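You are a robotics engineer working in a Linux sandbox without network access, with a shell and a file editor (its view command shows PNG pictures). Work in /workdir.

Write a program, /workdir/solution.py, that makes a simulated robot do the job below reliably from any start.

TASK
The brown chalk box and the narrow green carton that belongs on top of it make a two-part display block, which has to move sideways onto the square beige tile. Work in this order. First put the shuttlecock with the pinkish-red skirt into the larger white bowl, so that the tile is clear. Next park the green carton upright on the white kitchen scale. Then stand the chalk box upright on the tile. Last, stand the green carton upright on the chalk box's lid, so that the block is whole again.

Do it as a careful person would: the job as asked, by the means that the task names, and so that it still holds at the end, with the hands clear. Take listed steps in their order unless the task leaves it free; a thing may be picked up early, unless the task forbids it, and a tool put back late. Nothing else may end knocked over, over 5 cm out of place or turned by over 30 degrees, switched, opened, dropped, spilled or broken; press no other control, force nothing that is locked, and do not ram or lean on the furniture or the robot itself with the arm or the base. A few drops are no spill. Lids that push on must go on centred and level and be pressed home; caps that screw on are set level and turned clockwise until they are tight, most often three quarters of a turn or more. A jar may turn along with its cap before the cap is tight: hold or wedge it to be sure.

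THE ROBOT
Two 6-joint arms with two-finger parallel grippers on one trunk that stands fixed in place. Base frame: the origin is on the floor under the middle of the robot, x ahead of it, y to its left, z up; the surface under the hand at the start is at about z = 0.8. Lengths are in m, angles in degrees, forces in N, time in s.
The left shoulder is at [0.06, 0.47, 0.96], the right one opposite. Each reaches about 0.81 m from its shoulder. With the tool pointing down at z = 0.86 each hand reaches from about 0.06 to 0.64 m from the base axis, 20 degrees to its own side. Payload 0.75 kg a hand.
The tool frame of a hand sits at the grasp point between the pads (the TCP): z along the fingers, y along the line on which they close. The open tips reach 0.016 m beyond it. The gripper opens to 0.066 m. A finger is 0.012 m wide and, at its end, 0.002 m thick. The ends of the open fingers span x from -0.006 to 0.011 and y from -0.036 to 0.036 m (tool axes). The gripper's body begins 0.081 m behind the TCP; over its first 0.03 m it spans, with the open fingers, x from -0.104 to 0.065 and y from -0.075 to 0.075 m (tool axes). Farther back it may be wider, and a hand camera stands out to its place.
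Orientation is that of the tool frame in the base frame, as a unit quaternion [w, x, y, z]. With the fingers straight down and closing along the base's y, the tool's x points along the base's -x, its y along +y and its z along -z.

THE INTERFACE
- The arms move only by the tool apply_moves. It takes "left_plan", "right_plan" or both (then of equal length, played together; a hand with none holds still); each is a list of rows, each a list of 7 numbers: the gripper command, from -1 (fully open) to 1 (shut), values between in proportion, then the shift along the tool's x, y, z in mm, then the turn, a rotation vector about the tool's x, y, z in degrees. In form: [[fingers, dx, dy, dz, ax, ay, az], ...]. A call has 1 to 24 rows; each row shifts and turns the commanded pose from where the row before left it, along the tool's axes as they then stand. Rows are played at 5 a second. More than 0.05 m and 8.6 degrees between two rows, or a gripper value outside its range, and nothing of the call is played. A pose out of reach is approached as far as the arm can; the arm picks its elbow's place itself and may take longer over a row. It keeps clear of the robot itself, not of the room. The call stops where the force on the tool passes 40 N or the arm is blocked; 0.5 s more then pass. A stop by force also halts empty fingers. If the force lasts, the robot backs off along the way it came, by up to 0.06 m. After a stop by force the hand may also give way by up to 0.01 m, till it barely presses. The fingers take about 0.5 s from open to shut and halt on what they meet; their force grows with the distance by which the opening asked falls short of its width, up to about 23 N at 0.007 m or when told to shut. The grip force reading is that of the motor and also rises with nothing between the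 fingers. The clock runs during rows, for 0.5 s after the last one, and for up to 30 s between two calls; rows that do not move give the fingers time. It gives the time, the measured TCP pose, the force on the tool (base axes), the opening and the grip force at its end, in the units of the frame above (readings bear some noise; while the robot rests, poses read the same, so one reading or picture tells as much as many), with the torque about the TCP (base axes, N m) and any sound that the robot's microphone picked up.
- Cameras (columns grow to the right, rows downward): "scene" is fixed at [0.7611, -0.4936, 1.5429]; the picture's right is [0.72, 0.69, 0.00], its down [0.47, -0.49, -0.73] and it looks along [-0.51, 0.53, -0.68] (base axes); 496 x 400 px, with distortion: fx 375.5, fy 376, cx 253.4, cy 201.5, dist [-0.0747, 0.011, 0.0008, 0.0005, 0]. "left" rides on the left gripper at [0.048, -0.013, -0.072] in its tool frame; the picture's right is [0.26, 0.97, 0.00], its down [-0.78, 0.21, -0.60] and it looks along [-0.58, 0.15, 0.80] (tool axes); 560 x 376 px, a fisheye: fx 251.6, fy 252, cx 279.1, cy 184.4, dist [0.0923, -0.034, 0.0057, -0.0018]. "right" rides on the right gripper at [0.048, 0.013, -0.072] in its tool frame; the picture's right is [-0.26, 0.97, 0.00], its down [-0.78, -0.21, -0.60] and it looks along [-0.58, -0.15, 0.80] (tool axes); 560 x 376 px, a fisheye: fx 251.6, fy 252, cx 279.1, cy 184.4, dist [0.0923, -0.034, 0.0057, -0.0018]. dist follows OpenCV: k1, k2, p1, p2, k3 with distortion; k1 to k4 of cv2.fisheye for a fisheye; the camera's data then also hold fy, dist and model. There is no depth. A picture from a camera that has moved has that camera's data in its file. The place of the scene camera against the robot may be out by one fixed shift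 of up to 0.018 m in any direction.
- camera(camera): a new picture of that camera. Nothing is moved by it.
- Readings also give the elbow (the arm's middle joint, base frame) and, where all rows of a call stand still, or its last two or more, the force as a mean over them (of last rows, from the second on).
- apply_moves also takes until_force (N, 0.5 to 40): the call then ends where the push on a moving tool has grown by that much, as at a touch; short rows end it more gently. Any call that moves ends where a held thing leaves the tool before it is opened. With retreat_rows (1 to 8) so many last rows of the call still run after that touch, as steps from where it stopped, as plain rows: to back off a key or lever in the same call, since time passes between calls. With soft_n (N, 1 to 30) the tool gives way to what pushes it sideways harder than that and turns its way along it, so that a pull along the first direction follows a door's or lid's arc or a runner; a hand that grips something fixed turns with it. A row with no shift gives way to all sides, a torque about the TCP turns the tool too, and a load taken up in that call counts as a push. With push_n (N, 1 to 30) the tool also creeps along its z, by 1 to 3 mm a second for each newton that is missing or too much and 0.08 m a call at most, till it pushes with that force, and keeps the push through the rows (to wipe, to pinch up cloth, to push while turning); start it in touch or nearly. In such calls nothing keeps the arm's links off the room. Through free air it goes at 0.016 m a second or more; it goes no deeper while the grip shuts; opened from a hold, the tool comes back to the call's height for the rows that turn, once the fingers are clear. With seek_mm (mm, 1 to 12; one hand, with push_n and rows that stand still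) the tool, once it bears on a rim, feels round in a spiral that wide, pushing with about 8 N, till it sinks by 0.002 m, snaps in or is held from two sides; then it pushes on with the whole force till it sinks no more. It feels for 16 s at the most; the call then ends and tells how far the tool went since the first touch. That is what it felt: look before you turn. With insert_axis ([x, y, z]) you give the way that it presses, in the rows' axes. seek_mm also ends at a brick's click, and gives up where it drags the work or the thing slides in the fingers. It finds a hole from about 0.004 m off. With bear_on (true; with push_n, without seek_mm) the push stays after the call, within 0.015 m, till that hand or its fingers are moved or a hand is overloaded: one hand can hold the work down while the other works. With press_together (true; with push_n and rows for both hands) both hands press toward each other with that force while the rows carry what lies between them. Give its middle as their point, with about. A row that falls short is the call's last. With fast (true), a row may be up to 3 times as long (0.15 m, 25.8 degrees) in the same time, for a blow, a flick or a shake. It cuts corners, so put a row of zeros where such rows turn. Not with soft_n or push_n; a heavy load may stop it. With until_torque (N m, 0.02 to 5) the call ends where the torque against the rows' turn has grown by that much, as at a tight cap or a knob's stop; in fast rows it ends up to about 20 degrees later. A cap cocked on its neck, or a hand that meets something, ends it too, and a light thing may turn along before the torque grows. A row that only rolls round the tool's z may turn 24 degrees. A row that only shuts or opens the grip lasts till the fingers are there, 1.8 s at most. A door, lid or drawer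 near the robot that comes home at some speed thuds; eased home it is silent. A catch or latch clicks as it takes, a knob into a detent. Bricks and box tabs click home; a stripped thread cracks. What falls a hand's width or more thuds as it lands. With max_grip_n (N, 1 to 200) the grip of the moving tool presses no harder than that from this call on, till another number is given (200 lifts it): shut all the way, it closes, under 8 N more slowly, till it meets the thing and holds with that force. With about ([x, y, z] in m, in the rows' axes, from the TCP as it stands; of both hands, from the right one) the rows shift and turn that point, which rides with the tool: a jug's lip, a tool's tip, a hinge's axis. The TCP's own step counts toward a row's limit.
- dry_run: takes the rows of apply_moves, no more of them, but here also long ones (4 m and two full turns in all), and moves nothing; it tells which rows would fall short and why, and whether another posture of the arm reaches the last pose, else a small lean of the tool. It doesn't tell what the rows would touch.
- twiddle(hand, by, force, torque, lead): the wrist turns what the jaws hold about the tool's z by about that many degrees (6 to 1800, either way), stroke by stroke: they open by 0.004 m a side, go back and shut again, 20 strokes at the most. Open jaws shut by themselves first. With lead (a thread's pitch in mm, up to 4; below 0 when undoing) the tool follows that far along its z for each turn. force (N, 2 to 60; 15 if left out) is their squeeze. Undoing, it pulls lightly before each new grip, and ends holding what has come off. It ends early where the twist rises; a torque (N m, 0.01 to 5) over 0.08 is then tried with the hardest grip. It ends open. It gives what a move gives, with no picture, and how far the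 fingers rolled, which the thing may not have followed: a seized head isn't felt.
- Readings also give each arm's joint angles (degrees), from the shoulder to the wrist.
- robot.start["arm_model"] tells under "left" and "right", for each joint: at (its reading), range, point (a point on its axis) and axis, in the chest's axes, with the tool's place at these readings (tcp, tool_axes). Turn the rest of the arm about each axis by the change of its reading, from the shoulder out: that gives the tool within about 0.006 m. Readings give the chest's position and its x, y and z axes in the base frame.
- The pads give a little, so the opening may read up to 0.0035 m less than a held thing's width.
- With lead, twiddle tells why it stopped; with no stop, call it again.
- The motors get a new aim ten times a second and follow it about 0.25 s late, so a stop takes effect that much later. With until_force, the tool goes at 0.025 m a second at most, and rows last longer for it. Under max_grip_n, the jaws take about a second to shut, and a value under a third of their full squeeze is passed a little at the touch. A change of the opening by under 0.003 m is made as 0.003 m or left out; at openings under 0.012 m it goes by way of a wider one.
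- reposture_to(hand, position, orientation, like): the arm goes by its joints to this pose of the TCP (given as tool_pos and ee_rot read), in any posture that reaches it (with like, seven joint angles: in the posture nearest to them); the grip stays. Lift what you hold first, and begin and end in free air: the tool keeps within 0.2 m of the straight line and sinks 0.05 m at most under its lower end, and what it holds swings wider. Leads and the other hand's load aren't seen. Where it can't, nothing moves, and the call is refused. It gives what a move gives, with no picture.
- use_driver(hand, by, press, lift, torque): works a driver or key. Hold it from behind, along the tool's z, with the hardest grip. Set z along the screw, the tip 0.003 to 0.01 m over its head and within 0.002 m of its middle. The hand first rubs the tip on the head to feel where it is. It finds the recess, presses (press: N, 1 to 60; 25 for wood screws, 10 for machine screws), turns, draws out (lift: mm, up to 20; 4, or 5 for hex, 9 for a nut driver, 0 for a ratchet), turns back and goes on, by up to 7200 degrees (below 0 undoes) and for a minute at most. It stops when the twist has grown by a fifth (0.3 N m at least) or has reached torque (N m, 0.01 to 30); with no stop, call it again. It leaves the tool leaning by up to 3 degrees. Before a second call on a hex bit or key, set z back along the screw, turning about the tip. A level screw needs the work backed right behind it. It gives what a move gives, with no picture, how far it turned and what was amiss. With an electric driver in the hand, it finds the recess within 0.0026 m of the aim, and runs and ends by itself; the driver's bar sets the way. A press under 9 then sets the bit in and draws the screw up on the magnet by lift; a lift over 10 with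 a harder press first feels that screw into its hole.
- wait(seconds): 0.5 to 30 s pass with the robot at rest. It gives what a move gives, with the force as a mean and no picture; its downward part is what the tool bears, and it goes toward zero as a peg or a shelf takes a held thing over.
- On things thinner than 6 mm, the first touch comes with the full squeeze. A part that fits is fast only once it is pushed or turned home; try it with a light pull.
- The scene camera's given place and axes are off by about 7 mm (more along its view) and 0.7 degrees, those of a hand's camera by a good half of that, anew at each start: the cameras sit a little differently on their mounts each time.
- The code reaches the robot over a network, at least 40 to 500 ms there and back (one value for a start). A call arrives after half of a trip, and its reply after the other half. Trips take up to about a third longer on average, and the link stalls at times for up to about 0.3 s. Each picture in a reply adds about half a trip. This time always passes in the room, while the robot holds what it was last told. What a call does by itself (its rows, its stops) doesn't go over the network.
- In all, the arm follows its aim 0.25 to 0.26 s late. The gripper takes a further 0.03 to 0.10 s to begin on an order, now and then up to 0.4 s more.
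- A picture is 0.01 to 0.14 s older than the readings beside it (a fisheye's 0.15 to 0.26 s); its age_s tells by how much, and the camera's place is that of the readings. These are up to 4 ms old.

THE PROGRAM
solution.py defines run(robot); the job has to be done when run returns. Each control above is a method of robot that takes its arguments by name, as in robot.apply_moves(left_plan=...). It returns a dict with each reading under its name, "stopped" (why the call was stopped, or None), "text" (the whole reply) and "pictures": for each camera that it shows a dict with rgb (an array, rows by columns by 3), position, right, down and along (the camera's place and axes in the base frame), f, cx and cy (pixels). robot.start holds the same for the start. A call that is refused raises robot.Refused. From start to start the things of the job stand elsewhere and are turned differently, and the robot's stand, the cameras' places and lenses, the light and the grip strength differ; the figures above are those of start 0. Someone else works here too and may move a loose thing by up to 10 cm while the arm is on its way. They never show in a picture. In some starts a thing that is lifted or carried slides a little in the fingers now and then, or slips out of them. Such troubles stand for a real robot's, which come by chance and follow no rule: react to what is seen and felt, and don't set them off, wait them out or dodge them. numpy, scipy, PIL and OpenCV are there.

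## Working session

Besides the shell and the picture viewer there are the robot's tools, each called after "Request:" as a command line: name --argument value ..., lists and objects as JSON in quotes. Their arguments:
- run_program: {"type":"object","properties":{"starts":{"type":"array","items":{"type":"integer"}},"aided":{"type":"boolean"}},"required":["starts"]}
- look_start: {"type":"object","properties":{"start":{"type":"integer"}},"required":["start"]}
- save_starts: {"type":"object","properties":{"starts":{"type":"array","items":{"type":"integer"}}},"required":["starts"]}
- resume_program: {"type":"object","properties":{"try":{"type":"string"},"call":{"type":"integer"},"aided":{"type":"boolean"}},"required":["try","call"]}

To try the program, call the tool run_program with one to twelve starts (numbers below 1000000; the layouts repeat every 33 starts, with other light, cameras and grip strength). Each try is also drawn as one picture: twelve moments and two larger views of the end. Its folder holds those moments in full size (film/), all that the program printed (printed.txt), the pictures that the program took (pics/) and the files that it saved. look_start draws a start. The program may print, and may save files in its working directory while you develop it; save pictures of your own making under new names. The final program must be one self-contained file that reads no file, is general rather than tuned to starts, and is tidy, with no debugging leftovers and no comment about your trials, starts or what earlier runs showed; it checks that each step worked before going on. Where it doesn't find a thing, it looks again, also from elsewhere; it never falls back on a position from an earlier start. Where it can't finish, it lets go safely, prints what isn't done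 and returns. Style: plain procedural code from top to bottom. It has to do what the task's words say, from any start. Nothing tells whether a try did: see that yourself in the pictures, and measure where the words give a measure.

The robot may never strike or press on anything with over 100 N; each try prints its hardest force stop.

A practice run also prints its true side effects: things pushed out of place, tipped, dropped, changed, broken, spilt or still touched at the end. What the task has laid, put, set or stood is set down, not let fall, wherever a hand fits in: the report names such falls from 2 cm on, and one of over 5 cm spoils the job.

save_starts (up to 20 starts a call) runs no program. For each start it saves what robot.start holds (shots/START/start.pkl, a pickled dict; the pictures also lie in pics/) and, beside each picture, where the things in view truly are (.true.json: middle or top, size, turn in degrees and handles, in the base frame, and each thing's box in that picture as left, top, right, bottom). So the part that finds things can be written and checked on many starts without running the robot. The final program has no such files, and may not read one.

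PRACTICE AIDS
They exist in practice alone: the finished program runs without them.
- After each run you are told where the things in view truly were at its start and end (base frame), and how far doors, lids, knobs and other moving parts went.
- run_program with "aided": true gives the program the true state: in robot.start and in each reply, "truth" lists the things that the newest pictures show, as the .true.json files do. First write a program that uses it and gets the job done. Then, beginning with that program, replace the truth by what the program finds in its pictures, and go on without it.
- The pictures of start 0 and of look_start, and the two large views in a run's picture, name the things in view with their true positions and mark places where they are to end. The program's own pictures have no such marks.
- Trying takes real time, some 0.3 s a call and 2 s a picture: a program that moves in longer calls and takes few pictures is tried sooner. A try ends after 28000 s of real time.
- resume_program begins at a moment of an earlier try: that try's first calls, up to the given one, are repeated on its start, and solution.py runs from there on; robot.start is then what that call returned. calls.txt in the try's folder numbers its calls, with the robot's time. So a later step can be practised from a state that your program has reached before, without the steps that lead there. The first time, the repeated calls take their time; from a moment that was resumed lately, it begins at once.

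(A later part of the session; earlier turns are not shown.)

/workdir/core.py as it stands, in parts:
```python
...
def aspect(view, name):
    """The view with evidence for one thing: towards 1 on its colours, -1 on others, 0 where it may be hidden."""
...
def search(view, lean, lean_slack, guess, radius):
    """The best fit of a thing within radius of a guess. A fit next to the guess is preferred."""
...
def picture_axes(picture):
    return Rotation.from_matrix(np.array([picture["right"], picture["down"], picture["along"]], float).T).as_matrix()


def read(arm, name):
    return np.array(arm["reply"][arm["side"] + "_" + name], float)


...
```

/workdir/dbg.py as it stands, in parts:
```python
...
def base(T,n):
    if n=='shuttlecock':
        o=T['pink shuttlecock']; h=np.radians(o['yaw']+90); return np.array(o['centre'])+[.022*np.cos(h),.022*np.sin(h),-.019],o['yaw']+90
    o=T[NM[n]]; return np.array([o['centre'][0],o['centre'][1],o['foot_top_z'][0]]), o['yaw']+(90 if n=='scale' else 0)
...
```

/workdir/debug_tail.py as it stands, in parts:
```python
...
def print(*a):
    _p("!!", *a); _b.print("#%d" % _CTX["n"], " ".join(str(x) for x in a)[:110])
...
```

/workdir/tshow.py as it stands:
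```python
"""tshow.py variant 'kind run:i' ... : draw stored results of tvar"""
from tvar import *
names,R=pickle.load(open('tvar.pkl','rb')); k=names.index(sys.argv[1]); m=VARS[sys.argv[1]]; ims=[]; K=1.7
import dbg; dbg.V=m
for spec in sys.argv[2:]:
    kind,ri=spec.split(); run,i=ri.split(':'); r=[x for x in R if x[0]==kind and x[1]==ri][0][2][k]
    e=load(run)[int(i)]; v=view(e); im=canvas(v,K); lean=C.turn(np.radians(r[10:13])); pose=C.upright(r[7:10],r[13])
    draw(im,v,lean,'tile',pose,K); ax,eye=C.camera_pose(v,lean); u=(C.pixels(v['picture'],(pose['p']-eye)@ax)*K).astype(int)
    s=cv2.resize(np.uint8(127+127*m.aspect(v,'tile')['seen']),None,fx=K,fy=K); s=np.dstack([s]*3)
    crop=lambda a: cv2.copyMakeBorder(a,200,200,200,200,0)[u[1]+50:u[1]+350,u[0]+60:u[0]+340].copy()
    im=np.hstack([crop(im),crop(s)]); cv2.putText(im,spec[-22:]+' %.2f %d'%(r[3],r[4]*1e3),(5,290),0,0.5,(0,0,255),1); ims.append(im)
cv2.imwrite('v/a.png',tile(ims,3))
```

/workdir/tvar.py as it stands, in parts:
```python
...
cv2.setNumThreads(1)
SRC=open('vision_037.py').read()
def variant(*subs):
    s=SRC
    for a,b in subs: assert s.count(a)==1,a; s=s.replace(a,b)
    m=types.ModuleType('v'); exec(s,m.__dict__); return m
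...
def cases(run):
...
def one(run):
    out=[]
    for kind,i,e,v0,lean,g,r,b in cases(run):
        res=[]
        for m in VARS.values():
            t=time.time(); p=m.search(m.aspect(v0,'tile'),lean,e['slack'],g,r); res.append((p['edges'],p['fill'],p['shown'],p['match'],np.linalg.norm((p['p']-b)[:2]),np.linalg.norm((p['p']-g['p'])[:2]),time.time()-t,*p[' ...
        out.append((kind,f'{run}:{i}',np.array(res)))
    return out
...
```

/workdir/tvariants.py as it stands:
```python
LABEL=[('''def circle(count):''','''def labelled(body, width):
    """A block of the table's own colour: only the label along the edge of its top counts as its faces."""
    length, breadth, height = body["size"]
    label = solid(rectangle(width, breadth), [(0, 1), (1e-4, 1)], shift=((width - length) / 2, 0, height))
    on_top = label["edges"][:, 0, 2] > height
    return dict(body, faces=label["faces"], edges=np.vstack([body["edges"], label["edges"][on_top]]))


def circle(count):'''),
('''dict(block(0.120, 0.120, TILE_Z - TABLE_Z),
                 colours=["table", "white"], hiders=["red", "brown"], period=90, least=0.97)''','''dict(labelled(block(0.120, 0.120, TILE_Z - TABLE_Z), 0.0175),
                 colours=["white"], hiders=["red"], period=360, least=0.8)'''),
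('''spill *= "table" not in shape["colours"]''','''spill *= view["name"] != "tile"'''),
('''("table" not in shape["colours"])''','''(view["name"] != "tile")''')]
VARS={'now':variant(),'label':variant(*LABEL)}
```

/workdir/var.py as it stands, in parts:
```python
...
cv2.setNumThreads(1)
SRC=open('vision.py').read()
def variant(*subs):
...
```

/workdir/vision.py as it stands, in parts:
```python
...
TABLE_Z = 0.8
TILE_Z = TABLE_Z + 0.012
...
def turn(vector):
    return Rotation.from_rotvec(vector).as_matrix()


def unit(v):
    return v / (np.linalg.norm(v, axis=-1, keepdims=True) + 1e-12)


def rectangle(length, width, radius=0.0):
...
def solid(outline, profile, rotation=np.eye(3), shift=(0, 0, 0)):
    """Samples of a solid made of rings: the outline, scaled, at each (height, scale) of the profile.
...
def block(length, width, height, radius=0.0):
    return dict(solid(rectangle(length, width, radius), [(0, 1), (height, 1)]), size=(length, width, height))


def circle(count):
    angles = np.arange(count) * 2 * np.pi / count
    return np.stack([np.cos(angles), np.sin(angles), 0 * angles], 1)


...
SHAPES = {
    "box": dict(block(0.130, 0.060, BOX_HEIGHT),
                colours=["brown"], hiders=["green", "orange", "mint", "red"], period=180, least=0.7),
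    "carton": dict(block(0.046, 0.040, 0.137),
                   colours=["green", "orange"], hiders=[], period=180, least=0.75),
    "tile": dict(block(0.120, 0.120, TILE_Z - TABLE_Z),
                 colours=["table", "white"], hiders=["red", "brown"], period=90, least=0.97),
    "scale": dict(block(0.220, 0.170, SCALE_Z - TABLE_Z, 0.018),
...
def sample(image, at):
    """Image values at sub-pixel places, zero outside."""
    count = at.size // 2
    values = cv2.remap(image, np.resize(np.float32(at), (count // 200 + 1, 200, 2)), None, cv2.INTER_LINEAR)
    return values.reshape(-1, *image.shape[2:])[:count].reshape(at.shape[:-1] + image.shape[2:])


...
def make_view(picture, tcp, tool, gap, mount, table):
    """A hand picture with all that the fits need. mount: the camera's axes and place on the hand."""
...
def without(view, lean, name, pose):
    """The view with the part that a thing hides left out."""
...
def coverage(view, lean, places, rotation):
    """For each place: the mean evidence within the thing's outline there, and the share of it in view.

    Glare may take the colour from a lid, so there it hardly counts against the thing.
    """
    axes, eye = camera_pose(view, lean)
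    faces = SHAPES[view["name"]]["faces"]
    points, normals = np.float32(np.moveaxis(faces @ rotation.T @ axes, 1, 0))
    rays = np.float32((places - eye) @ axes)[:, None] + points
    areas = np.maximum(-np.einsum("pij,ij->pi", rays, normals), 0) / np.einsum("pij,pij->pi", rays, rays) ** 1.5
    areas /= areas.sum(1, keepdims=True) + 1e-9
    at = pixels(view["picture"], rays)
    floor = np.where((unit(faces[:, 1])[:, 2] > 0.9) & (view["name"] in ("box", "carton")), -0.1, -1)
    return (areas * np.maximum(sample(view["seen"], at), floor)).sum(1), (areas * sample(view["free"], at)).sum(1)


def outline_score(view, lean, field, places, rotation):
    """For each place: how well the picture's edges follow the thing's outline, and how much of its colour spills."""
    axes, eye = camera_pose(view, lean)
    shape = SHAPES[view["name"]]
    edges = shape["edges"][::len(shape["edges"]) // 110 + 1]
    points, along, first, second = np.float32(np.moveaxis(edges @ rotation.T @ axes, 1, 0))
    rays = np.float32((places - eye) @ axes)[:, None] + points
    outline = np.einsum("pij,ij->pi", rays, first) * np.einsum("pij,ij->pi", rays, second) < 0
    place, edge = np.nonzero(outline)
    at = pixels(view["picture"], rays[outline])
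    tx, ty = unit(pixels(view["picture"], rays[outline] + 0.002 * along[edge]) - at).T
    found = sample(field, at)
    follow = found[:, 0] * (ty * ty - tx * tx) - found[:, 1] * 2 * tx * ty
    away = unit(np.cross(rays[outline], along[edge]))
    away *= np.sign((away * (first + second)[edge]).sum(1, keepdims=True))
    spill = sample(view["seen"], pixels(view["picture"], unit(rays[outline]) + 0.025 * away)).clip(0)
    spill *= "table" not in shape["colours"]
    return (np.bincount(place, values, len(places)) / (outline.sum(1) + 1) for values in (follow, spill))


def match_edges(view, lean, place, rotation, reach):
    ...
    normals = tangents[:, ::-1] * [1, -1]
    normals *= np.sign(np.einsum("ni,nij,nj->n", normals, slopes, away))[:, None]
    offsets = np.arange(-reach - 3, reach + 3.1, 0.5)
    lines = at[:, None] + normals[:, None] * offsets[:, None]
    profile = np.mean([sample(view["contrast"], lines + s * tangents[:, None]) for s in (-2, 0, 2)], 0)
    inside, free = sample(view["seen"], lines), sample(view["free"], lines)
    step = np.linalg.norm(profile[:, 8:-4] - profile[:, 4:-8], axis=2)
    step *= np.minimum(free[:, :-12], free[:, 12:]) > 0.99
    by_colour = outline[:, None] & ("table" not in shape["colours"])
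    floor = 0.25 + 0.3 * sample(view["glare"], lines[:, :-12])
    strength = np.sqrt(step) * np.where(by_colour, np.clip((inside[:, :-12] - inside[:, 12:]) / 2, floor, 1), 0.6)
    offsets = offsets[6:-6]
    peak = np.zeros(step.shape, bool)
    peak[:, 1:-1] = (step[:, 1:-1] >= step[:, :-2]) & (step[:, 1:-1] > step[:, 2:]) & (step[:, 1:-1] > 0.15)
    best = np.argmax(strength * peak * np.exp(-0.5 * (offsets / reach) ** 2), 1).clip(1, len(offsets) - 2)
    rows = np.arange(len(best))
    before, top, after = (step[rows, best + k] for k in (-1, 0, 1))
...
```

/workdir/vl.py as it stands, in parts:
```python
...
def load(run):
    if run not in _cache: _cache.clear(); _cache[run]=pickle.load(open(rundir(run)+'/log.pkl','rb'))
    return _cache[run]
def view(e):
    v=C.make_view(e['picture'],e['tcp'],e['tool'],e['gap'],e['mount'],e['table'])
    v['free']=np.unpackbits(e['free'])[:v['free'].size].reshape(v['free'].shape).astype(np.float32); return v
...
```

View /workdir/v/a.png

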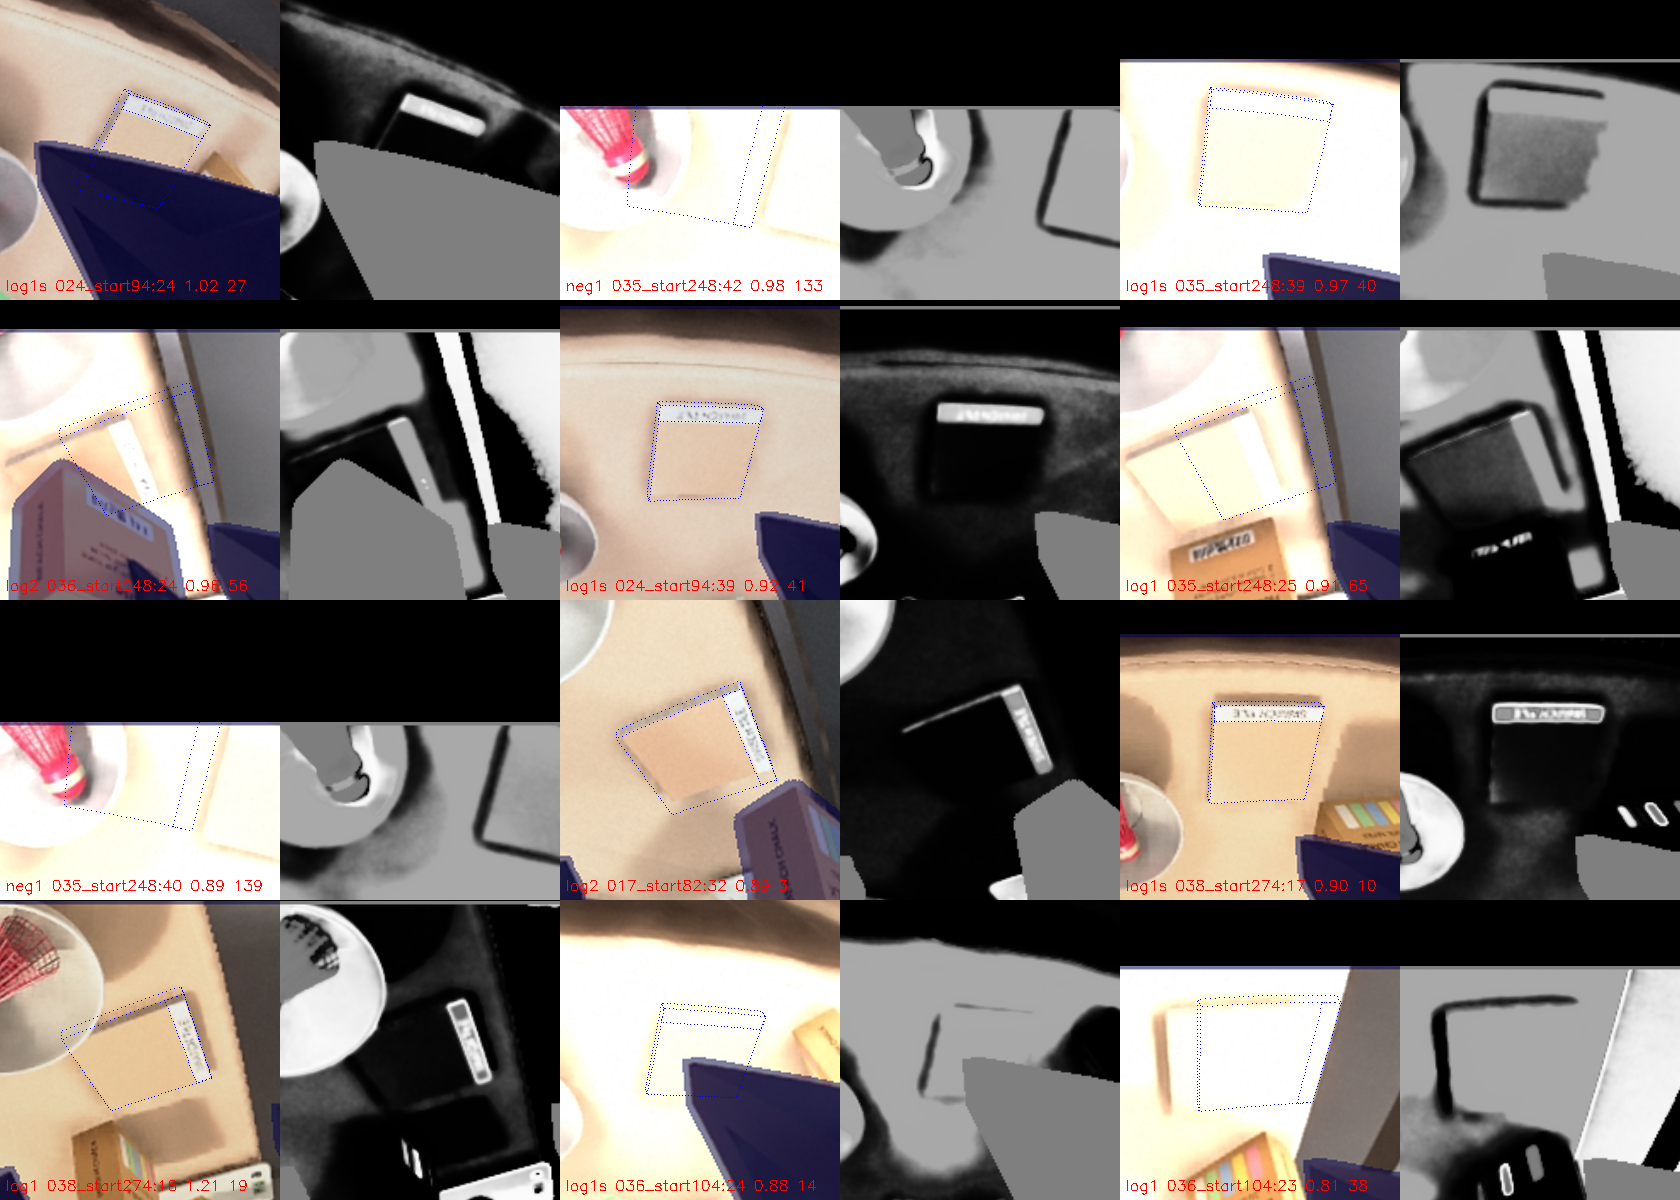

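```bash
cd /workdir && cat >> tvariants.py <<'EOF'
FULL=[('''    if name == "shuttlecock":
        seen =''','''    if name == "tile":
        seen = np.minimum(3 * seen, 1).clip(-1)
    if name == "shuttlecock":
        seen =''')]
VARS={'now':variant(),'label':variant(*LABEL),'full':variant(*LABEL,*FULL)}
EOF
(K=log,neg,dis python3 tvar.py 0 > tvar.out 2>&1; echo finished >> tvar.out) & sleep 570; cat tvar.out
```

```text
(no output)
```

```bash
cd /workdir && for i in $(seq 56); do grep -q finished tvar.out && break; sleep 10; done; cat tvar.out
```

```text
== now positives 555 right 527 err med 6.9 p95 20.8 t 0.5
  right dis2 036_start104:26 [0.82, 0.28, 1.0, 0.93, 0.02, 0.05]
  right log1s 035_start248:39 [0.9, 0.08, 1.0, 0.93, 0.01, 0.16]
  right log1s 038_start274:17 [0.72, 0.79, 1.0, 0.94, 0.01, 0.15]
  right log1 036_start104:23 [0.79, 0.38, 1.0, 0.94, 0.01, 0.05]
  right log1s 024_start94:39 [0.73, 0.88, 1.0, 0.95, 0.01, 0.14]
  right log1s 035_start248:40 [0.85, 0.24, 0.99, 0.95, 0.01, 0.09]
  right log1s 024_start94:22 [0.73, 0.84, 1.0, 0.95, 0.01, 0.14]
  right log1s 035_start248:26 [0.93, 0.06, 1.0, 0.96, 0.0, 0.16]
  right log1s 024_start94:23 [0.74, 0.8, 1.0, 0.96, 0.01, 0.03]
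  right log1s 035_start248:42 [0.84, 0.31, 0.99, 0.96, 0.01, 0.1]
  wrong log2 012_start34:27 [0.99, 0.908, 1.0, 1.31, 0.028, 0.001]
  wrong log2 012_start34:31 [0.984, 0.885, 0.465, 1.304, 0.027, 0.0]
  wrong log2 012_start34:19 [0.983, 0.683, 1.0, 1.303, 0.028, 0.005]
  wrong dis1 011_start34:19 [0.979, 0.887, 1.0, 1.299, 0.03, 0.005]
  wrong log2 012_start34:29 [0.972, 0.901, 0.596, 1.292, 0.027, 0.0]
  wrong dis2 012_start34:19 [0.983, 0.683, 1.0, 1.203, 0.028, 0.086]
  wrong log1 011_start34:19 [0.979, 0.887, 1.0, 1.199, 0.03, 0.062]
  wrong dis1 007_start1:17 [0.976, 0.758, 1.0, 1.196, 0.028, 0.031]
  wrong log1 007_start1:17 [0.976, 0.758, 1.0, 1.196, 0.029, 0.062]
  wrong dis1 012_start34:18 [0.972, 0.916, 1.0, 1.192, 0.027, 0.046]
== label positives 555 right 521 err med 7.3 p95 21.3 t 0.9
  right dis1 008_start6:16 [0.82, -0.99, 0.5, 0.42, 0.0, 0.05]
  right dis2 008_start7:22 [0.83, -0.99, 0.65, 0.44, 0.0, 0.04]
  right log1 008_start6:16 [0.69, -0.58, 0.5, 0.46, 0.02, 0.03]
  right dis2 008_start5:22 [0.71, -0.7, 0.77, 0.53, 0.01, 0.01]
  right dis2 008_start7:24 [0.84, -0.99, 0.65, 0.54, 0.0, 0.02]
  right log2 008_start7:24 [0.84, -0.99, 0.68, 0.54, 0.0, 0.0]
  right log2 008_start7:22 [0.84, -0.99, 0.68, 0.55, 0.0, 0.0]
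  right log2 008_start7:26 [0.84, -0.99, 0.67, 0.55, 0.0, 0.0]
  right log1 008_start5:16 [0.73, -0.7, 0.84, 0.55, 0.02, 0.02]
  right log2 008_start5:22 [0.76, -0.66, 0.69, 0.6, 0.01, 0.02]
  wrong log2 012_start34:31 [0.981, 0.538, 0.885, 1.296, 0.027, 0.0]
  wrong log2 012_start34:27 [0.993, 0.47, 1.0, 1.281, 0.028, 0.001]
  wrong dis1 011_start34:19 [0.985, 0.447, 1.0, 1.264, 0.028, 0.003]
  wrong log2 012_start34:29 [0.964, 0.438, 0.748, 1.239, 0.027, 0.001]
  wrong dis1 015_start67:18 [0.96, 0.391, 1.0, 1.217, 0.028, 0.021]
  wrong log1 011_start34:19 [0.985, 0.447, 1.0, 1.164, 0.028, 0.06]
  wrong dis1 007_start1:17 [0.982, 0.448, 1.0, 1.161, 0.028, 0.03]
  wrong log1 007_start1:17 [0.982, 0.448, 1.0, 1.161, 0.028, 0.061]
  wrong neg1 008_start3:16 [0.845, 0.775, 0.354, 1.065, 0.182, 0.072]
  wrong log1s 025_start56:23 [0.873, 0.47, 1.0, 1.061, 0.117, 0.244]
== full positives 555 right 529 err med 7.4 p95 21.5 t 0.9
  right dis1 008_start6:16 [0.56, -0.35, 0.51, 0.43, 0.01, 0.06]
  right dis2 008_start7:22 [0.83, -1.0, 0.65, 0.43, 0.0, 0.04]
  right log1 008_start6:16 [0.69, -0.56, 0.5, 0.47, 0.02, 0.03]
  right dis2 008_start5:22 [0.71, -0.81, 0.77, 0.49, 0.01, 0.01]
  right log1 008_start5:16 [0.73, -0.77, 0.84, 0.52, 0.02, 0.02]
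  right dis2 008_start7:24 [0.84, -1.0, 0.65, 0.54, 0.0, 0.02]
  right log2 008_start7:24 [0.84, -1.0, 0.68, 0.54, 0.0, 0.0]
  right log2 008_start7:22 [0.84, -1.0, 0.68, 0.54, 0.0, 0.0]
  right log2 008_start7:26 [0.84, -1.0, 0.67, 0.54, 0.0, 0.0]
  right log2 008_start5:22 [0.76, -0.72, 0.69, 0.57, 0.01, 0.02]
  wrong log2 012_start34:27 [0.993, 0.99, 1.0, 1.313, 0.028, 0.001]
  wrong dis1 011_start34:19 [0.985, 0.974, 1.0, 1.305, 0.028, 0.003]
  wrong log2 012_start34:31 [0.981, 0.995, 0.887, 1.301, 0.027, 0.0]
  wrong log2 012_start34:29 [0.964, 0.99, 0.748, 1.284, 0.027, 0.001]
  wrong dis1 015_start67:18 [0.961, 0.983, 1.0, 1.281, 0.027, 0.021]
  wrong log1 011_start34:19 [0.985, 0.974, 1.0, 1.205, 0.028, 0.06]
  wrong log1 007_start1:17 [0.982, 0.998, 1.0, 1.202, 0.028, 0.061]
  wrong dis1 007_start1:17 [0.982, 0.998, 1.0, 1.202, 0.028, 0.03]
  wrong log1s 025_start56:23 [0.873, 0.942, 1.0, 1.093, 0.117, 0.244]
  wrong neg1 035_start248:42 [0.852, 0.992, 1.0, 1.072, 0.133, 0.119]
finished
```

```bash
cd /workdir && cat > trep.py <<'EOF'
import pickle,sys,numpy as np
names,R=pickle.load(open('tvar.pkl','rb'))
R=[r for r in R if r[1][:3] not in ('008',)]
for k,name in enumerate(names):
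    if len(sys.argv)>1 and name not in sys.argv[1:]: continue
    A=np.array([r[2][k] for r in R]); N=np.array([r[0]+' '+r[1] for r in R]); good=A[:,4]<0.031; neg=np.array([r[0].startswith('neg') for r in R])
    print('==',name,'positives',(~neg).sum(),'right',(good&~neg).sum(),'accepted wrong (0.97): pos',(~good&~neg&(A[:,3]>0.97)).sum(),'neg',(~good&neg&(A[:,3]>0.97)).sum(),'rejected right',(good&~neg&(A[:,3]<0.97)).sum())
    m=good&~neg
    for i in np.flatnonzero(m)[np.argsort(A[m,3])][:9]: print('  right',N[i],A[i,:6].round(2).tolist())
    m=~good&~neg
    for i in np.flatnonzero(m)[np.argsort(-A[m,3])][:12]: print('  wrong',N[i],A[i,:6].round(3).tolist())
    m=~good&neg
    for i in np.flatnonzero(m)[np.argsort(-A[m,3])][:6]: print('  neg  ',N[i],A[i,:6].round(3).tolist())
EOF
python3 trep.py now full; python3 tshow.py full 'log1 008_start6:16' 'log2 008_start7:22' 'log1s 025_start56:23' 'log1 011_start34:19' 'neg1 008_start3:16' 'log1 035_start248:25'
```

```text
== now positives 518 right 500 accepted wrong (0.97): pos 4 neg 8 rejected right 11
  right dis2 036_start104:26 [0.82, 0.28, 1.0, 0.93, 0.02, 0.05]
  right log1s 035_start248:39 [0.9, 0.08, 1.0, 0.93, 0.01, 0.16]
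  right log1s 038_start274:17 [0.72, 0.79, 1.0, 0.94, 0.01, 0.15]
  right log1 036_start104:23 [0.79, 0.38, 1.0, 0.94, 0.01, 0.05]
  right log1s 024_start94:39 [0.73, 0.88, 1.0, 0.95, 0.01, 0.14]
  right log1s 035_start248:40 [0.85, 0.24, 0.99, 0.95, 0.01, 0.09]
  right log1s 024_start94:22 [0.73, 0.84, 1.0, 0.95, 0.01, 0.14]
  right log1s 035_start248:26 [0.93, 0.06, 1.0, 0.96, 0.0, 0.16]
  right log1s 024_start94:23 [0.74, 0.8, 1.0, 0.96, 0.01, 0.03]
  wrong log1 031_start61:18 [0.822, 0.907, 1.0, 1.042, 0.053, 0.092]
  wrong log2 016_start75:31 [0.805, 0.948, 0.766, 1.025, 0.048, 0.046]
  wrong log1 024_start94:21 [0.781, 0.813, 1.0, 1.001, 0.052, 0.088]
  wrong log1 011_start17:17 [0.765, 0.947, 1.0, 0.985, 0.034, 0.052]
  wrong log2 015_start69:25 [0.742, 0.816, 0.698, 0.962, 0.035, 0.037]
  wrong log1 038_start274:16 [0.641, 0.857, 1.0, 0.961, 0.057, 0.024]
  wrong log2 017_start82:32 [0.706, 0.868, 1.0, 0.926, 0.035, 0.027]
  wrong dis2 038_start274:18 [0.697, 0.961, 1.0, 0.917, 0.149, 0.118]
  wrong dis2 035_start248:45 [0.752, 0.136, 1.0, 0.906, 0.033, 0.008]
  wrong log1 035_start248:25 [0.747, 0.126, 1.0, 0.897, 0.033, 0.019]
  wrong dis1 035_start248:25 [0.731, 0.309, 1.0, 0.848, 0.148, 0.131]
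  wrong dis1 036_start104:23 [0.554, 0.297, 1.0, 0.773, 0.045, 0.011]
  neg   neg1 031_start30:16 [0.818, 0.937, 0.536, 1.038, 0.13, 0.122]
  neg   neg1 031_start61:18 [0.729, 0.98, 0.605, 1.035, 0.262, 0.017]
  neg   neg1 017_start85:25 [0.798, 0.971, 0.438, 1.018, 0.124, 0.126]
  neg   neg1 015_start52:17 [0.783, 0.895, 0.427, 1.003, 0.122, 0.128]
  neg   neg1 015_start68:16 [0.847, 0.982, 0.428, 0.997, 0.123, 0.137]
  neg   neg1 025_start58:16 [0.764, 0.819, 0.659, 0.984, 0.14, 0.126]
== full positives 518 right 505 accepted wrong (0.97): pos 3 neg 5 rejected right 3
  right log1 036_start104:23 [0.7, 0.99, 1.0, 0.92, 0.01, 0.05]
  right log1s 024_start94:38 [0.95, 1.0, 1.0, 0.96, 0.01, 0.27]
  right log1s 036_start104:24 [0.75, 0.99, 1.0, 0.97, 0.01, 0.18]
  right dis2 036_start104:26 [0.77, 0.99, 1.0, 0.99, 0.02, 0.05]
  right log1s 035_start248:42 [0.78, 0.94, 1.0, 1.0, 0.01, 0.1]
  right log1s 035_start248:40 [0.79, 0.83, 1.0, 1.01, 0.01, 0.09]
  right log1s 024_start94:24 [0.8, 1.0, 1.0, 1.02, 0.03, 0.25]
  right log1s 024_start94:40 [0.72, 0.88, 1.0, 1.04, 0.01, 0.02]
  right log1s 035_start248:44 [0.82, 0.82, 1.0, 1.04, 0.01, 0.16]
  wrong log1s 025_start56:23 [0.873, 0.942, 1.0, 1.093, 0.117, 0.244]
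  wrong log1s 035_start248:39 [0.842, 0.994, 1.0, 1.062, 0.04, 0.164]
  wrong log1s 025_start54:22 [0.813, 0.787, 1.0, 1.033, 0.035, 0.216]
  wrong log2 017_start82:32 [0.744, 0.723, 1.0, 0.964, 0.032, 0.027]
  wrong log1s 038_start274:17 [0.738, 0.661, 1.0, 0.958, 0.128, 0.218]
  wrong log1s 035_start248:28 [0.732, 0.576, 1.0, 0.952, 0.134, 0.167]
  wrong log1s 035_start248:43 [0.723, 0.609, 1.0, 0.943, 0.141, 0.186]
  wrong log1s 024_start94:39 [0.699, 1.0, 1.0, 0.919, 0.042, 0.154]
  wrong log1s 024_start94:22 [0.695, 0.999, 1.0, 0.915, 0.075, 0.124]
  wrong log1s 035_start248:41 [0.685, 0.845, 1.0, 0.905, 0.409, 0.208]
  wrong dis1 036_start104:23 [0.684, 0.99, 1.0, 0.904, 0.035, 0.042]
  wrong log2 013_start44:33 [0.319, 1.0, 0.999, 0.539, 0.203, 0.122]
  neg   neg1 035_start248:42 [0.852, 0.992, 1.0, 1.072, 0.133, 0.119]
  neg   neg1 013_start41:19 [0.818, 0.997, 1.0, 1.038, 0.32, 0.084]
  neg   neg1 031_start103:18 [0.78, 1.0, 0.31, 1.0, 0.267, 0.128]
  neg   neg1 011_start35:17 [0.867, 0.282, 1.0, 0.98, 0.373, 0.129]
  neg   neg1 035_start248:40 [0.756, 0.991, 0.848, 0.976, 0.14, 0.113]
  neg   neg1 015_start52:17 [0.748, 0.577, 0.35, 0.968, 0.128, 0.128]
```

View /workdir/v/a.png

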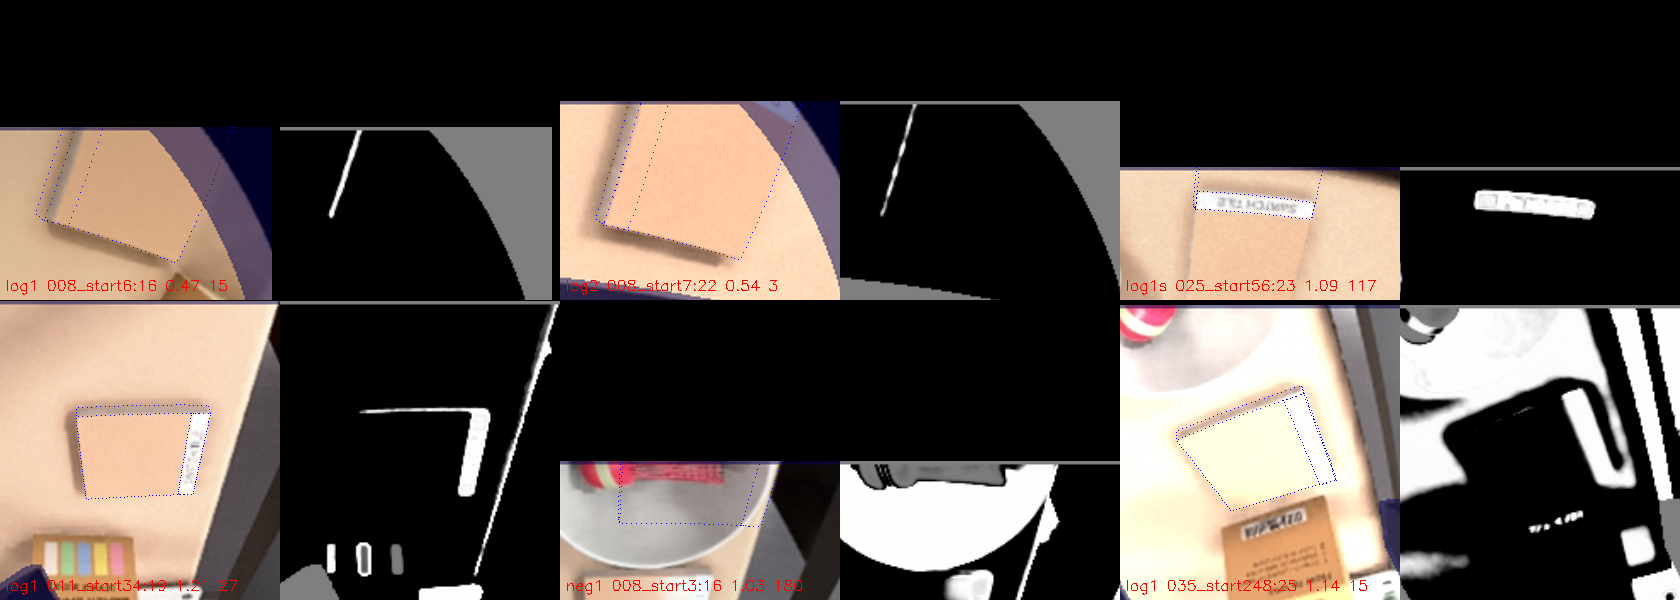

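```bash
cd /workdir && python3 - <<'EOF'
s=open('vision_037.py').read()
def sub(a,b):
    global s
    assert s.count(a)==1,a; s=s.replace(a,b)
sub('''def circle(count):''','''def labelled(body, width):
    """A block with a label along one edge of its top. Of its faces, only the label tells by its colour."""
    length, breadth, height = body["size"]
    label = solid(rectangle(width, breadth), [(0, 1), (1e-4, 1)], shift=((width - length) / 2, 0, height))
    return dict(body, edges=np.vstack([body["edges"], label["edges"][label["edges"][:, 0, 2] > height]]),
                faces=np.vstack([body["faces"], label["faces"]]),
                telling=np.repeat([0, length / width], [len(body["faces"]), len(label["faces"])]))


def circle(count):''')
sub('''dict(block(0.120, 0.120, TILE_Z - TABLE_Z),
                 colours=["table", "white"], hiders=["red", "brown"], period=90, least=0.97)''','''dict(labelled(block(0.120, 0.120, TILE_Z - TABLE_Z), 0.0175),
                 colours=["white"], hiders=["red"], period=360, least=0.97)''')
sub('''spill *= "table" not in shape["colours"]''','''spill *= "telling" not in shape''')
sub('''("table" not in shape["colours"])''','''("telling" not in shape)''')
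sub('''    if name == "shuttlecock":
        seen =''','''    if name == "tile":
        seen = np.clip(3 * seen, -1, 1)  # an over-exposed label counts in full
    if name == "shuttlecock":
        seen =''')
sub('''    faces = SHAPES[view["name"]]["faces"]
    points, normals = np.float32(np.moveaxis(faces @ rotation.T @ axes, 1, 0))''','''    shape = SHAPES[view["name"]]
    points, normals = np.float32(np.moveaxis(shape["faces"] @ rotation.T @ axes, 1, 0))''')
sub('''    floor = np.where((unit(faces[:, 1])[:, 2] > 0.9) & (view["name"] in ("box", "carton")), -0.1, -1)
    return (areas * np.maximum(sample(view["seen"], at), floor)).sum(1), (areas * sample(view["free"], at)).sum(1)''','''    floor = np.where((unit(shape["faces"][:, 1])[:, 2] > 0.9) & (view["name"] in ("box", "carton")), -0.1, -1)
    evidence = np.maximum(sample(view["seen"], at), floor) * shape.get("telling", 1)
    return (areas * evidence).sum(1), (areas * sample(view["free"], at)).sum(1)''')
open('vision.py','w').write(s)
s=open('tvar.py').read()
s=s.replace("lean,e['slack'],g,r);","lean,getattr(m,'FAR',e['slack']) if r>0.2 else e['slack'],g,r);")
open('tvar.py','w').write(s)
EOF
cat > tvariants.py <<'EOF'
def current(*subs,**kw):
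    s=open('vision.py').read()
    for a,b in subs: assert s.count(a)==1,a; s=s.replace(a,b)
    m=types.ModuleType('v'); exec(s,m.__dict__); m.__dict__.update(kw); return m
VARS={'now':variant(),'new':current(FAR=0.5)}
EOF
(K=log,neg,dis python3 tvar.py 007 009 01 02 03 > tvar.out 2>&1; echo finished >> tvar.out) & for i in $(seq 57); do grep -q finished tvar.out && break; sleep 10; done; tail -1 tvar.out
```

```text
finished
```

```bash
cd /workdir && for i in $(seq 57); do grep -q finished tvar.out && break; sleep 10; done; grep == tvar.out; python3 trep.py new
```

```text
== now positives 518 right 490 err med 6.9 p95 21.0 t 0.4
== new positives 518 right 502 err med 7.3 p95 22.7 t 0.9
== new positives 518 right 510 accepted wrong (0.97): pos 0 neg 6 rejected right 6
  right dis1 036_start104:23 [0.7, 0.75, 1.0, 0.92, 0.01, 0.06]
  right log1s 025_start54:22 [0.72, 0.72, 1.0, 0.94, 0.02, 0.21]
  right log1s 024_start94:24 [0.93, 1.27, 0.66, 0.95, 0.01, 0.27]
  right log1 036_start104:23 [0.74, 0.78, 1.0, 0.96, 0.01, 0.05]
  right log1s 036_start104:24 [0.74, 1.13, 0.8, 0.96, 0.01, 0.2]
  right log1s 024_start94:38 [0.95, 1.32, 0.64, 0.96, 0.01, 0.27]
  right log1s 038_start274:17 [0.76, 0.61, 1.0, 0.98, 0.01, 0.15]
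  right dis2 036_start104:26 [0.77, 0.77, 1.0, 0.99, 0.02, 0.05]
  right log1s 035_start248:42 [0.79, 0.76, 1.0, 1.01, 0.0, 0.1]
  wrong log2 017_start82:32 [0.723, 0.612, 1.0, 0.943, 0.034, 0.026]
  wrong log1s 036_start104:25 [0.72, 0.91, 1.0, 0.94, 0.035, 0.052]
  wrong log1s 024_start94:39 [0.637, 0.931, 1.0, 0.857, 0.044, 0.111]
  wrong log1s 024_start94:22 [0.623, 0.929, 1.0, 0.843, 0.049, 0.109]
  wrong log1s 035_start248:41 [0.546, 0.916, 1.0, 0.766, 0.404, 0.123]
  wrong log1s 035_start248:43 [0.534, 0.796, 1.0, 0.754, 0.537, 0.249]
  wrong log1s 035_start248:28 [0.524, 0.902, 1.0, 0.744, 0.383, 0.117]
  wrong log2 013_start44:33 [0.493, 0.42, 0.801, 0.661, 0.178, 0.098]
  neg   neg1 012_start34:18 [0.896, 0.467, 1.0, 1.083, 0.3, 0.09]
  neg   neg1 035_start248:42 [0.852, 1.559, 0.551, 1.072, 0.133, 0.119]
  neg   neg1 013_start41:19 [0.818, 0.714, 1.0, 1.038, 0.32, 0.084]
  neg   neg1 011_start35:17 [0.867, 0.362, 0.574, 1.012, 0.373, 0.129]
  neg   neg1 011_start34:19 [0.772, 0.579, 1.0, 0.982, 0.259, 0.057]
  neg   neg1 035_start248:40 [0.756, 1.655, 0.446, 0.976, 0.14, 0.114]
```

```bash
cd /workdir && python3 tshow.py new 'neg1 012_start34:18' 'neg1 013_start41:19' 'neg1 011_start35:17' 'neg1 011_start34:19' 'log1s 024_start94:39' 'log1s 024_start94:22' 'log1s 025_start54:22' 'log1s 036_start104:25' 'log1s 038_start274:17' 'log2 013_start44:33' 'log1 036_start104:23' 'dis2 036_start104:26'
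```

```text
(no output)
```

View /workdir/v/a.png

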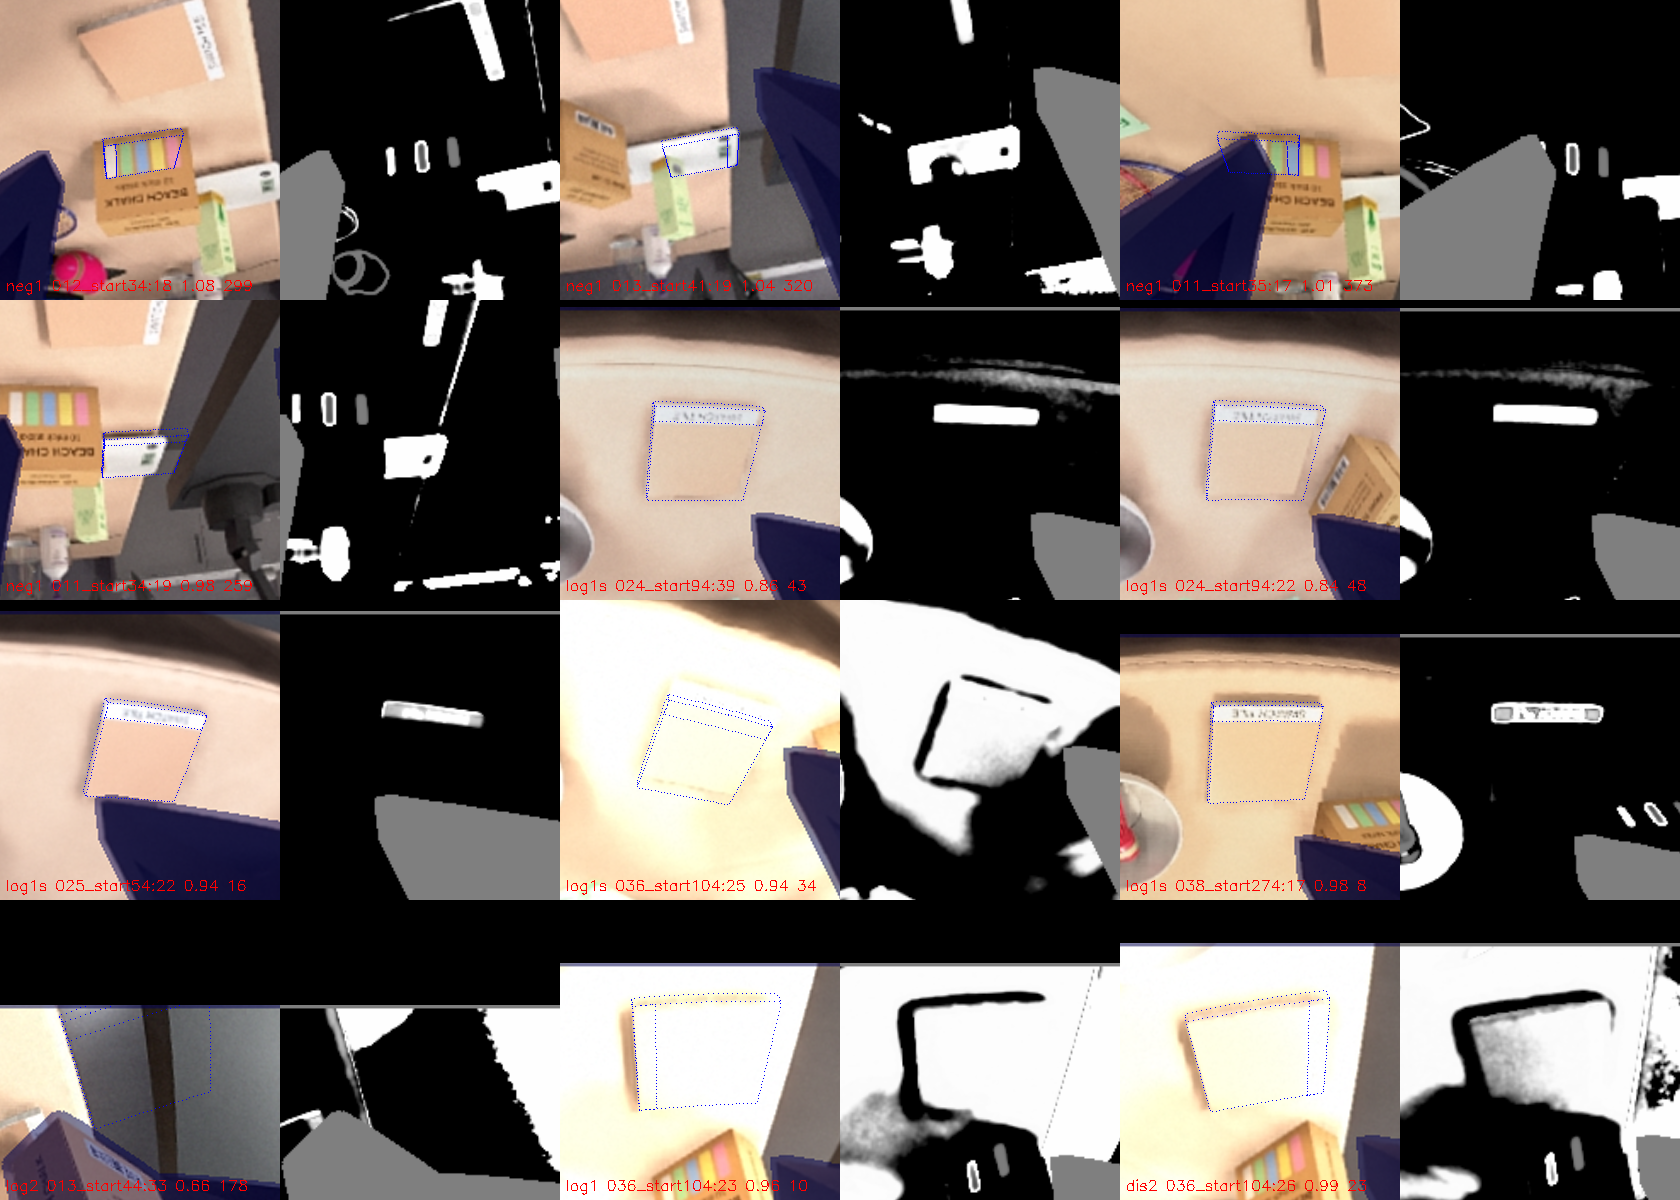

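```bash
cd /workdir && cat >> tvariants.py <<'EOF'
VARS={'now':variant(),'f0.5':current(FAR=0.5),'f1.5':current(FAR=1.5),'f2.5':current(FAR=2.5)}
EOF
cat > tsur.py <<'EOF'
from tvar import *
def sur(run):
    out=[]
    for kind,i,e,v0,lean,g,r,b in cases(run):
        if r<0.2: continue
        res=[m.search(m.aspect(v0,'tile'),lean,getattr(m,'FAR',2.5),g,r) for m in VARS.values()]
        out.append(f'{run}:{i} '+' | '.join('m%.2f err %3.0f'%(p['match'],1e3*np.linalg.norm((p['p']-b)[:2])) for p in res))
    return out
os.environ['K']='log'
runs=[f.split('/')[1] for f in sorted(glob.glob('runs/*/log.txt')) if any('r0.24' in l and 'tile' in l for l in open(f)) and f>'runs/009']
for l in sum(Pool(2).map(sur,runs,1),[]): print(l)
EOF
time python3 tsur.py
```

```text
017_start82:33 m1.08 err  13 | m1.08 err  11 | m1.11 err  20 | m1.11 err  21
024_start94:22 m0.95 err   7 | m0.84 err  49 | m0.85 err  46 | m0.91 err  75
024_start94:23 m0.96 err   7 | m1.02 err  23 | m0.97 err  11 | m1.06 err  11
024_start94:24 m0.63 err 190 | m0.95 err   9 | m0.96 err  12 | m1.02 err  27
024_start94:38 m0.57 err 275 | m0.96 err   8 | m0.97 err   8 | m0.96 err  14
024_start94:39 m0.95 err   8 | m0.86 err  44 | m0.90 err  37 | m0.92 err  42
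024_start94:40 m0.99 err   8 | m1.03 err  25 | m1.05 err  17 | m1.02 err  12
025_start54:22 m1.05 err  20 | m0.94 err  16 | m1.01 err  15 | m1.03 err  35
025_start56:23 m1.12 err  13 | m1.11 err   5 | m1.11 err  12 | m1.11 err  12
035_start248:26 m0.96 err   2 | m1.10 err   5 | m1.10 err   4 | m1.10 err   4
035_start248:27 m0.97 err   5 | m1.13 err   4 | m1.09 err   6 | m1.07 err   9
035_start248:28 m0.72 err 423 | m0.74 err 383 | m0.80 err 466 | m0.76 err 446
035_start248:39 m0.93 err   6 | m1.08 err   6 | m1.08 err  44 | m1.06 err  40
035_start248:40 m0.95 err   7 | m1.01 err   4 | m1.01 err   6 | m1.02 err   8
035_start248:41 m0.76 err 427 | m0.77 err 404 | m0.77 err 404 | m0.77 err 403
035_start248:42 m0.96 err   8 | m1.01 err   3 | m1.01 err   4 | m1.00 err   8
035_start248:43 m0.71 err 419 | m0.75 err 537 | m0.75 err 534 | m0.74 err 522
035_start248:44 m0.97 err   8 | m1.05 err   6 | m1.07 err   9 | m1.07 err  11
036_start104:24 m0.74 err 144 | m0.96 err  14 | m0.97 err  10 | m0.97 err  15
036_start104:25 m1.03 err   2 | m0.94 err  35 | m1.11 err   1 | m1.09 err   2
038_start274:17 m0.94 err   7 | m0.98 err   9 | m0.98 err   8 | m0.98 err  10
real	1m38.486s
user	2m52.731s
sys	0m0.630s
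```

```bash
cd /workdir && cat > t274.py <<'EOF'
from tvar import *
import json
from PIL import Image
L=load('038_start274'); e=L[16]; b,_=base(e['T'],'tile'); bowl=L[6]['pose']
off=(np.array(e['picture']['position'])-e['tcp'])@e['tool']
def pic(n):
    p=json.load(open(f'runs/037_start274/pics/{n}_right.json')); p['rgb']=np.array(Image.open(f'runs/037_start274/pics/{n}_right.png').convert('RGB'))
    tool=C.picture_axes(p)@e['mount'][0].T
    return C.make_view(p,np.array(p['position'])-tool@off,tool,e['gap'],e['mount'],e['table'])
rng=np.random.default_rng(0)
for name in ('now','f2.5'):
    m=VARS[name]
    for k in range(6):
        lean=C.turn(np.radians([*rng.normal(0,0.4*(k>0),2),0]))@e['lean']; g=dict(e['guess'],p=e['guess']['p']+[*rng.normal(0,0.003*(k>0),2),0])
        v=C.without(pic('098'),lean,'bowl',bowl); p=m.search(m.aspect(v,'tile'),lean,2.0,g,0.12)
        print(name,((p['p']-b)*1e3).round(),rv(p['lean'])[:2],'e%.2f m%.2f'%(p['edges'],p['match']))
EOF
python3 t274.py; diff vision_037.py vision.py
```

```text
now [ -3. -35.   2.] [-4.9 -0. ] e0.87 m1.19
now [ -3. -35.   2.] [-4.9 -0. ] e0.87 m1.19
now [ -3. -35.   2.] [-5.  -0.1] e0.87 m1.19
now [ -4. -33.   3.] [-4.6  0.2] e0.86 m1.18
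now [ -3. -35.   2.] [-5.  -0.1] e0.87 m1.19
now [ -3. -35.   2.] [-4.9  0. ] e0.87 m1.19
f2.5 [ -4. -20.  -7.] [-2.6  0.2] e0.89 m1.21
f2.5 [ -4. -19.  -7.] [-2.5  0.2] e0.89 m1.21
f2.5 [-9.  3. -2.] [0.  1.2] e0.92 m1.12
f2.5 [ -4. -19.  -7.] [-2.5  0.2] e0.89 m1.21
f2.5 [-10.   3.  -2.] [-0.   1.3] e0.92 m1.12
f2.5 [-9.  3. -2.] [0.1 1.1] e0.92 m1.12
104a105,113
> def labelled(body, width):
>     """A block with a label along one edge of its top. Of its faces, only the label tells by its colour."""
>     length, breadth, height = body["size"]
>     label = solid(rectangle(width, breadth), [(0, 1), (1e-4, 1)], shift=((width - length) / 2, 0, height))
>     return dict(body, edges=np.vstack([body["edges"], label["edges"][label["edges"][:, 0, 2] > height]]),
>                 faces=np.vstack([body["faces"], label["faces"]]),
>                 telling=np.repeat([0, length / width], [len(body["faces"]), len(label["faces"])]))
> 
> 
117,118c126,127
<     "tile": dict(block(0.120, 0.120, TILE_Z - TABLE_Z),
<                  colours=["table", "white"], hiders=["red", "brown"], period=90, least=0.97),
---
>     "tile": dict(labelled(block(0.120, 0.120, TILE_Z - TABLE_Z), 0.0175),
>                  colours=["white"], hiders=["red"], period=360, least=0.97),
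223a233,234
>     if name == "tile":
>         seen = np.clip(3 * seen, -1, 1)  # an over-exposed label counts in full
268,269c279,280
<     faces = SHAPES[view["name"]]["faces"]
<     points, normals = np.float32(np.moveaxis(faces @ rotation.T @ axes, 1, 0))
---
>     shape = SHAPES[view["name"]]
>     points, normals = np.float32(np.moveaxis(shape["faces"] @ rotation.T @ axes, 1, 0))
274,275c285,287
<     floor = np.where((unit(faces[:, 1])[:, 2] > 0.9) & (view["name"] in ("box", "carton")), -0.1, -1)
<     return (areas * np.maximum(sample(view["seen"], at), floor)).sum(1), (areas * sample(view["free"], at)).sum(1)
---
>     floor = np.where((unit(shape["faces"][:, 1])[:, 2] > 0.9) & (view["name"] in ("box", "carton")), -0.1, -1)
>     evidence = np.maximum(sample(view["seen"], at), floor) * shape.get("telling", 1)
>     return (areas * evidence).sum(1), (areas * sample(view["free"], at)).sum(1)
294c306
<     spill *= "table" not in shape["colours"]
---
>     spill *= "telling" not in shape
322c334
<     by_colour = outline[:, None] & ("table" not in shape["colours"])
---
>     by_colour = outline[:, None] & ("telling" not in shape)
```

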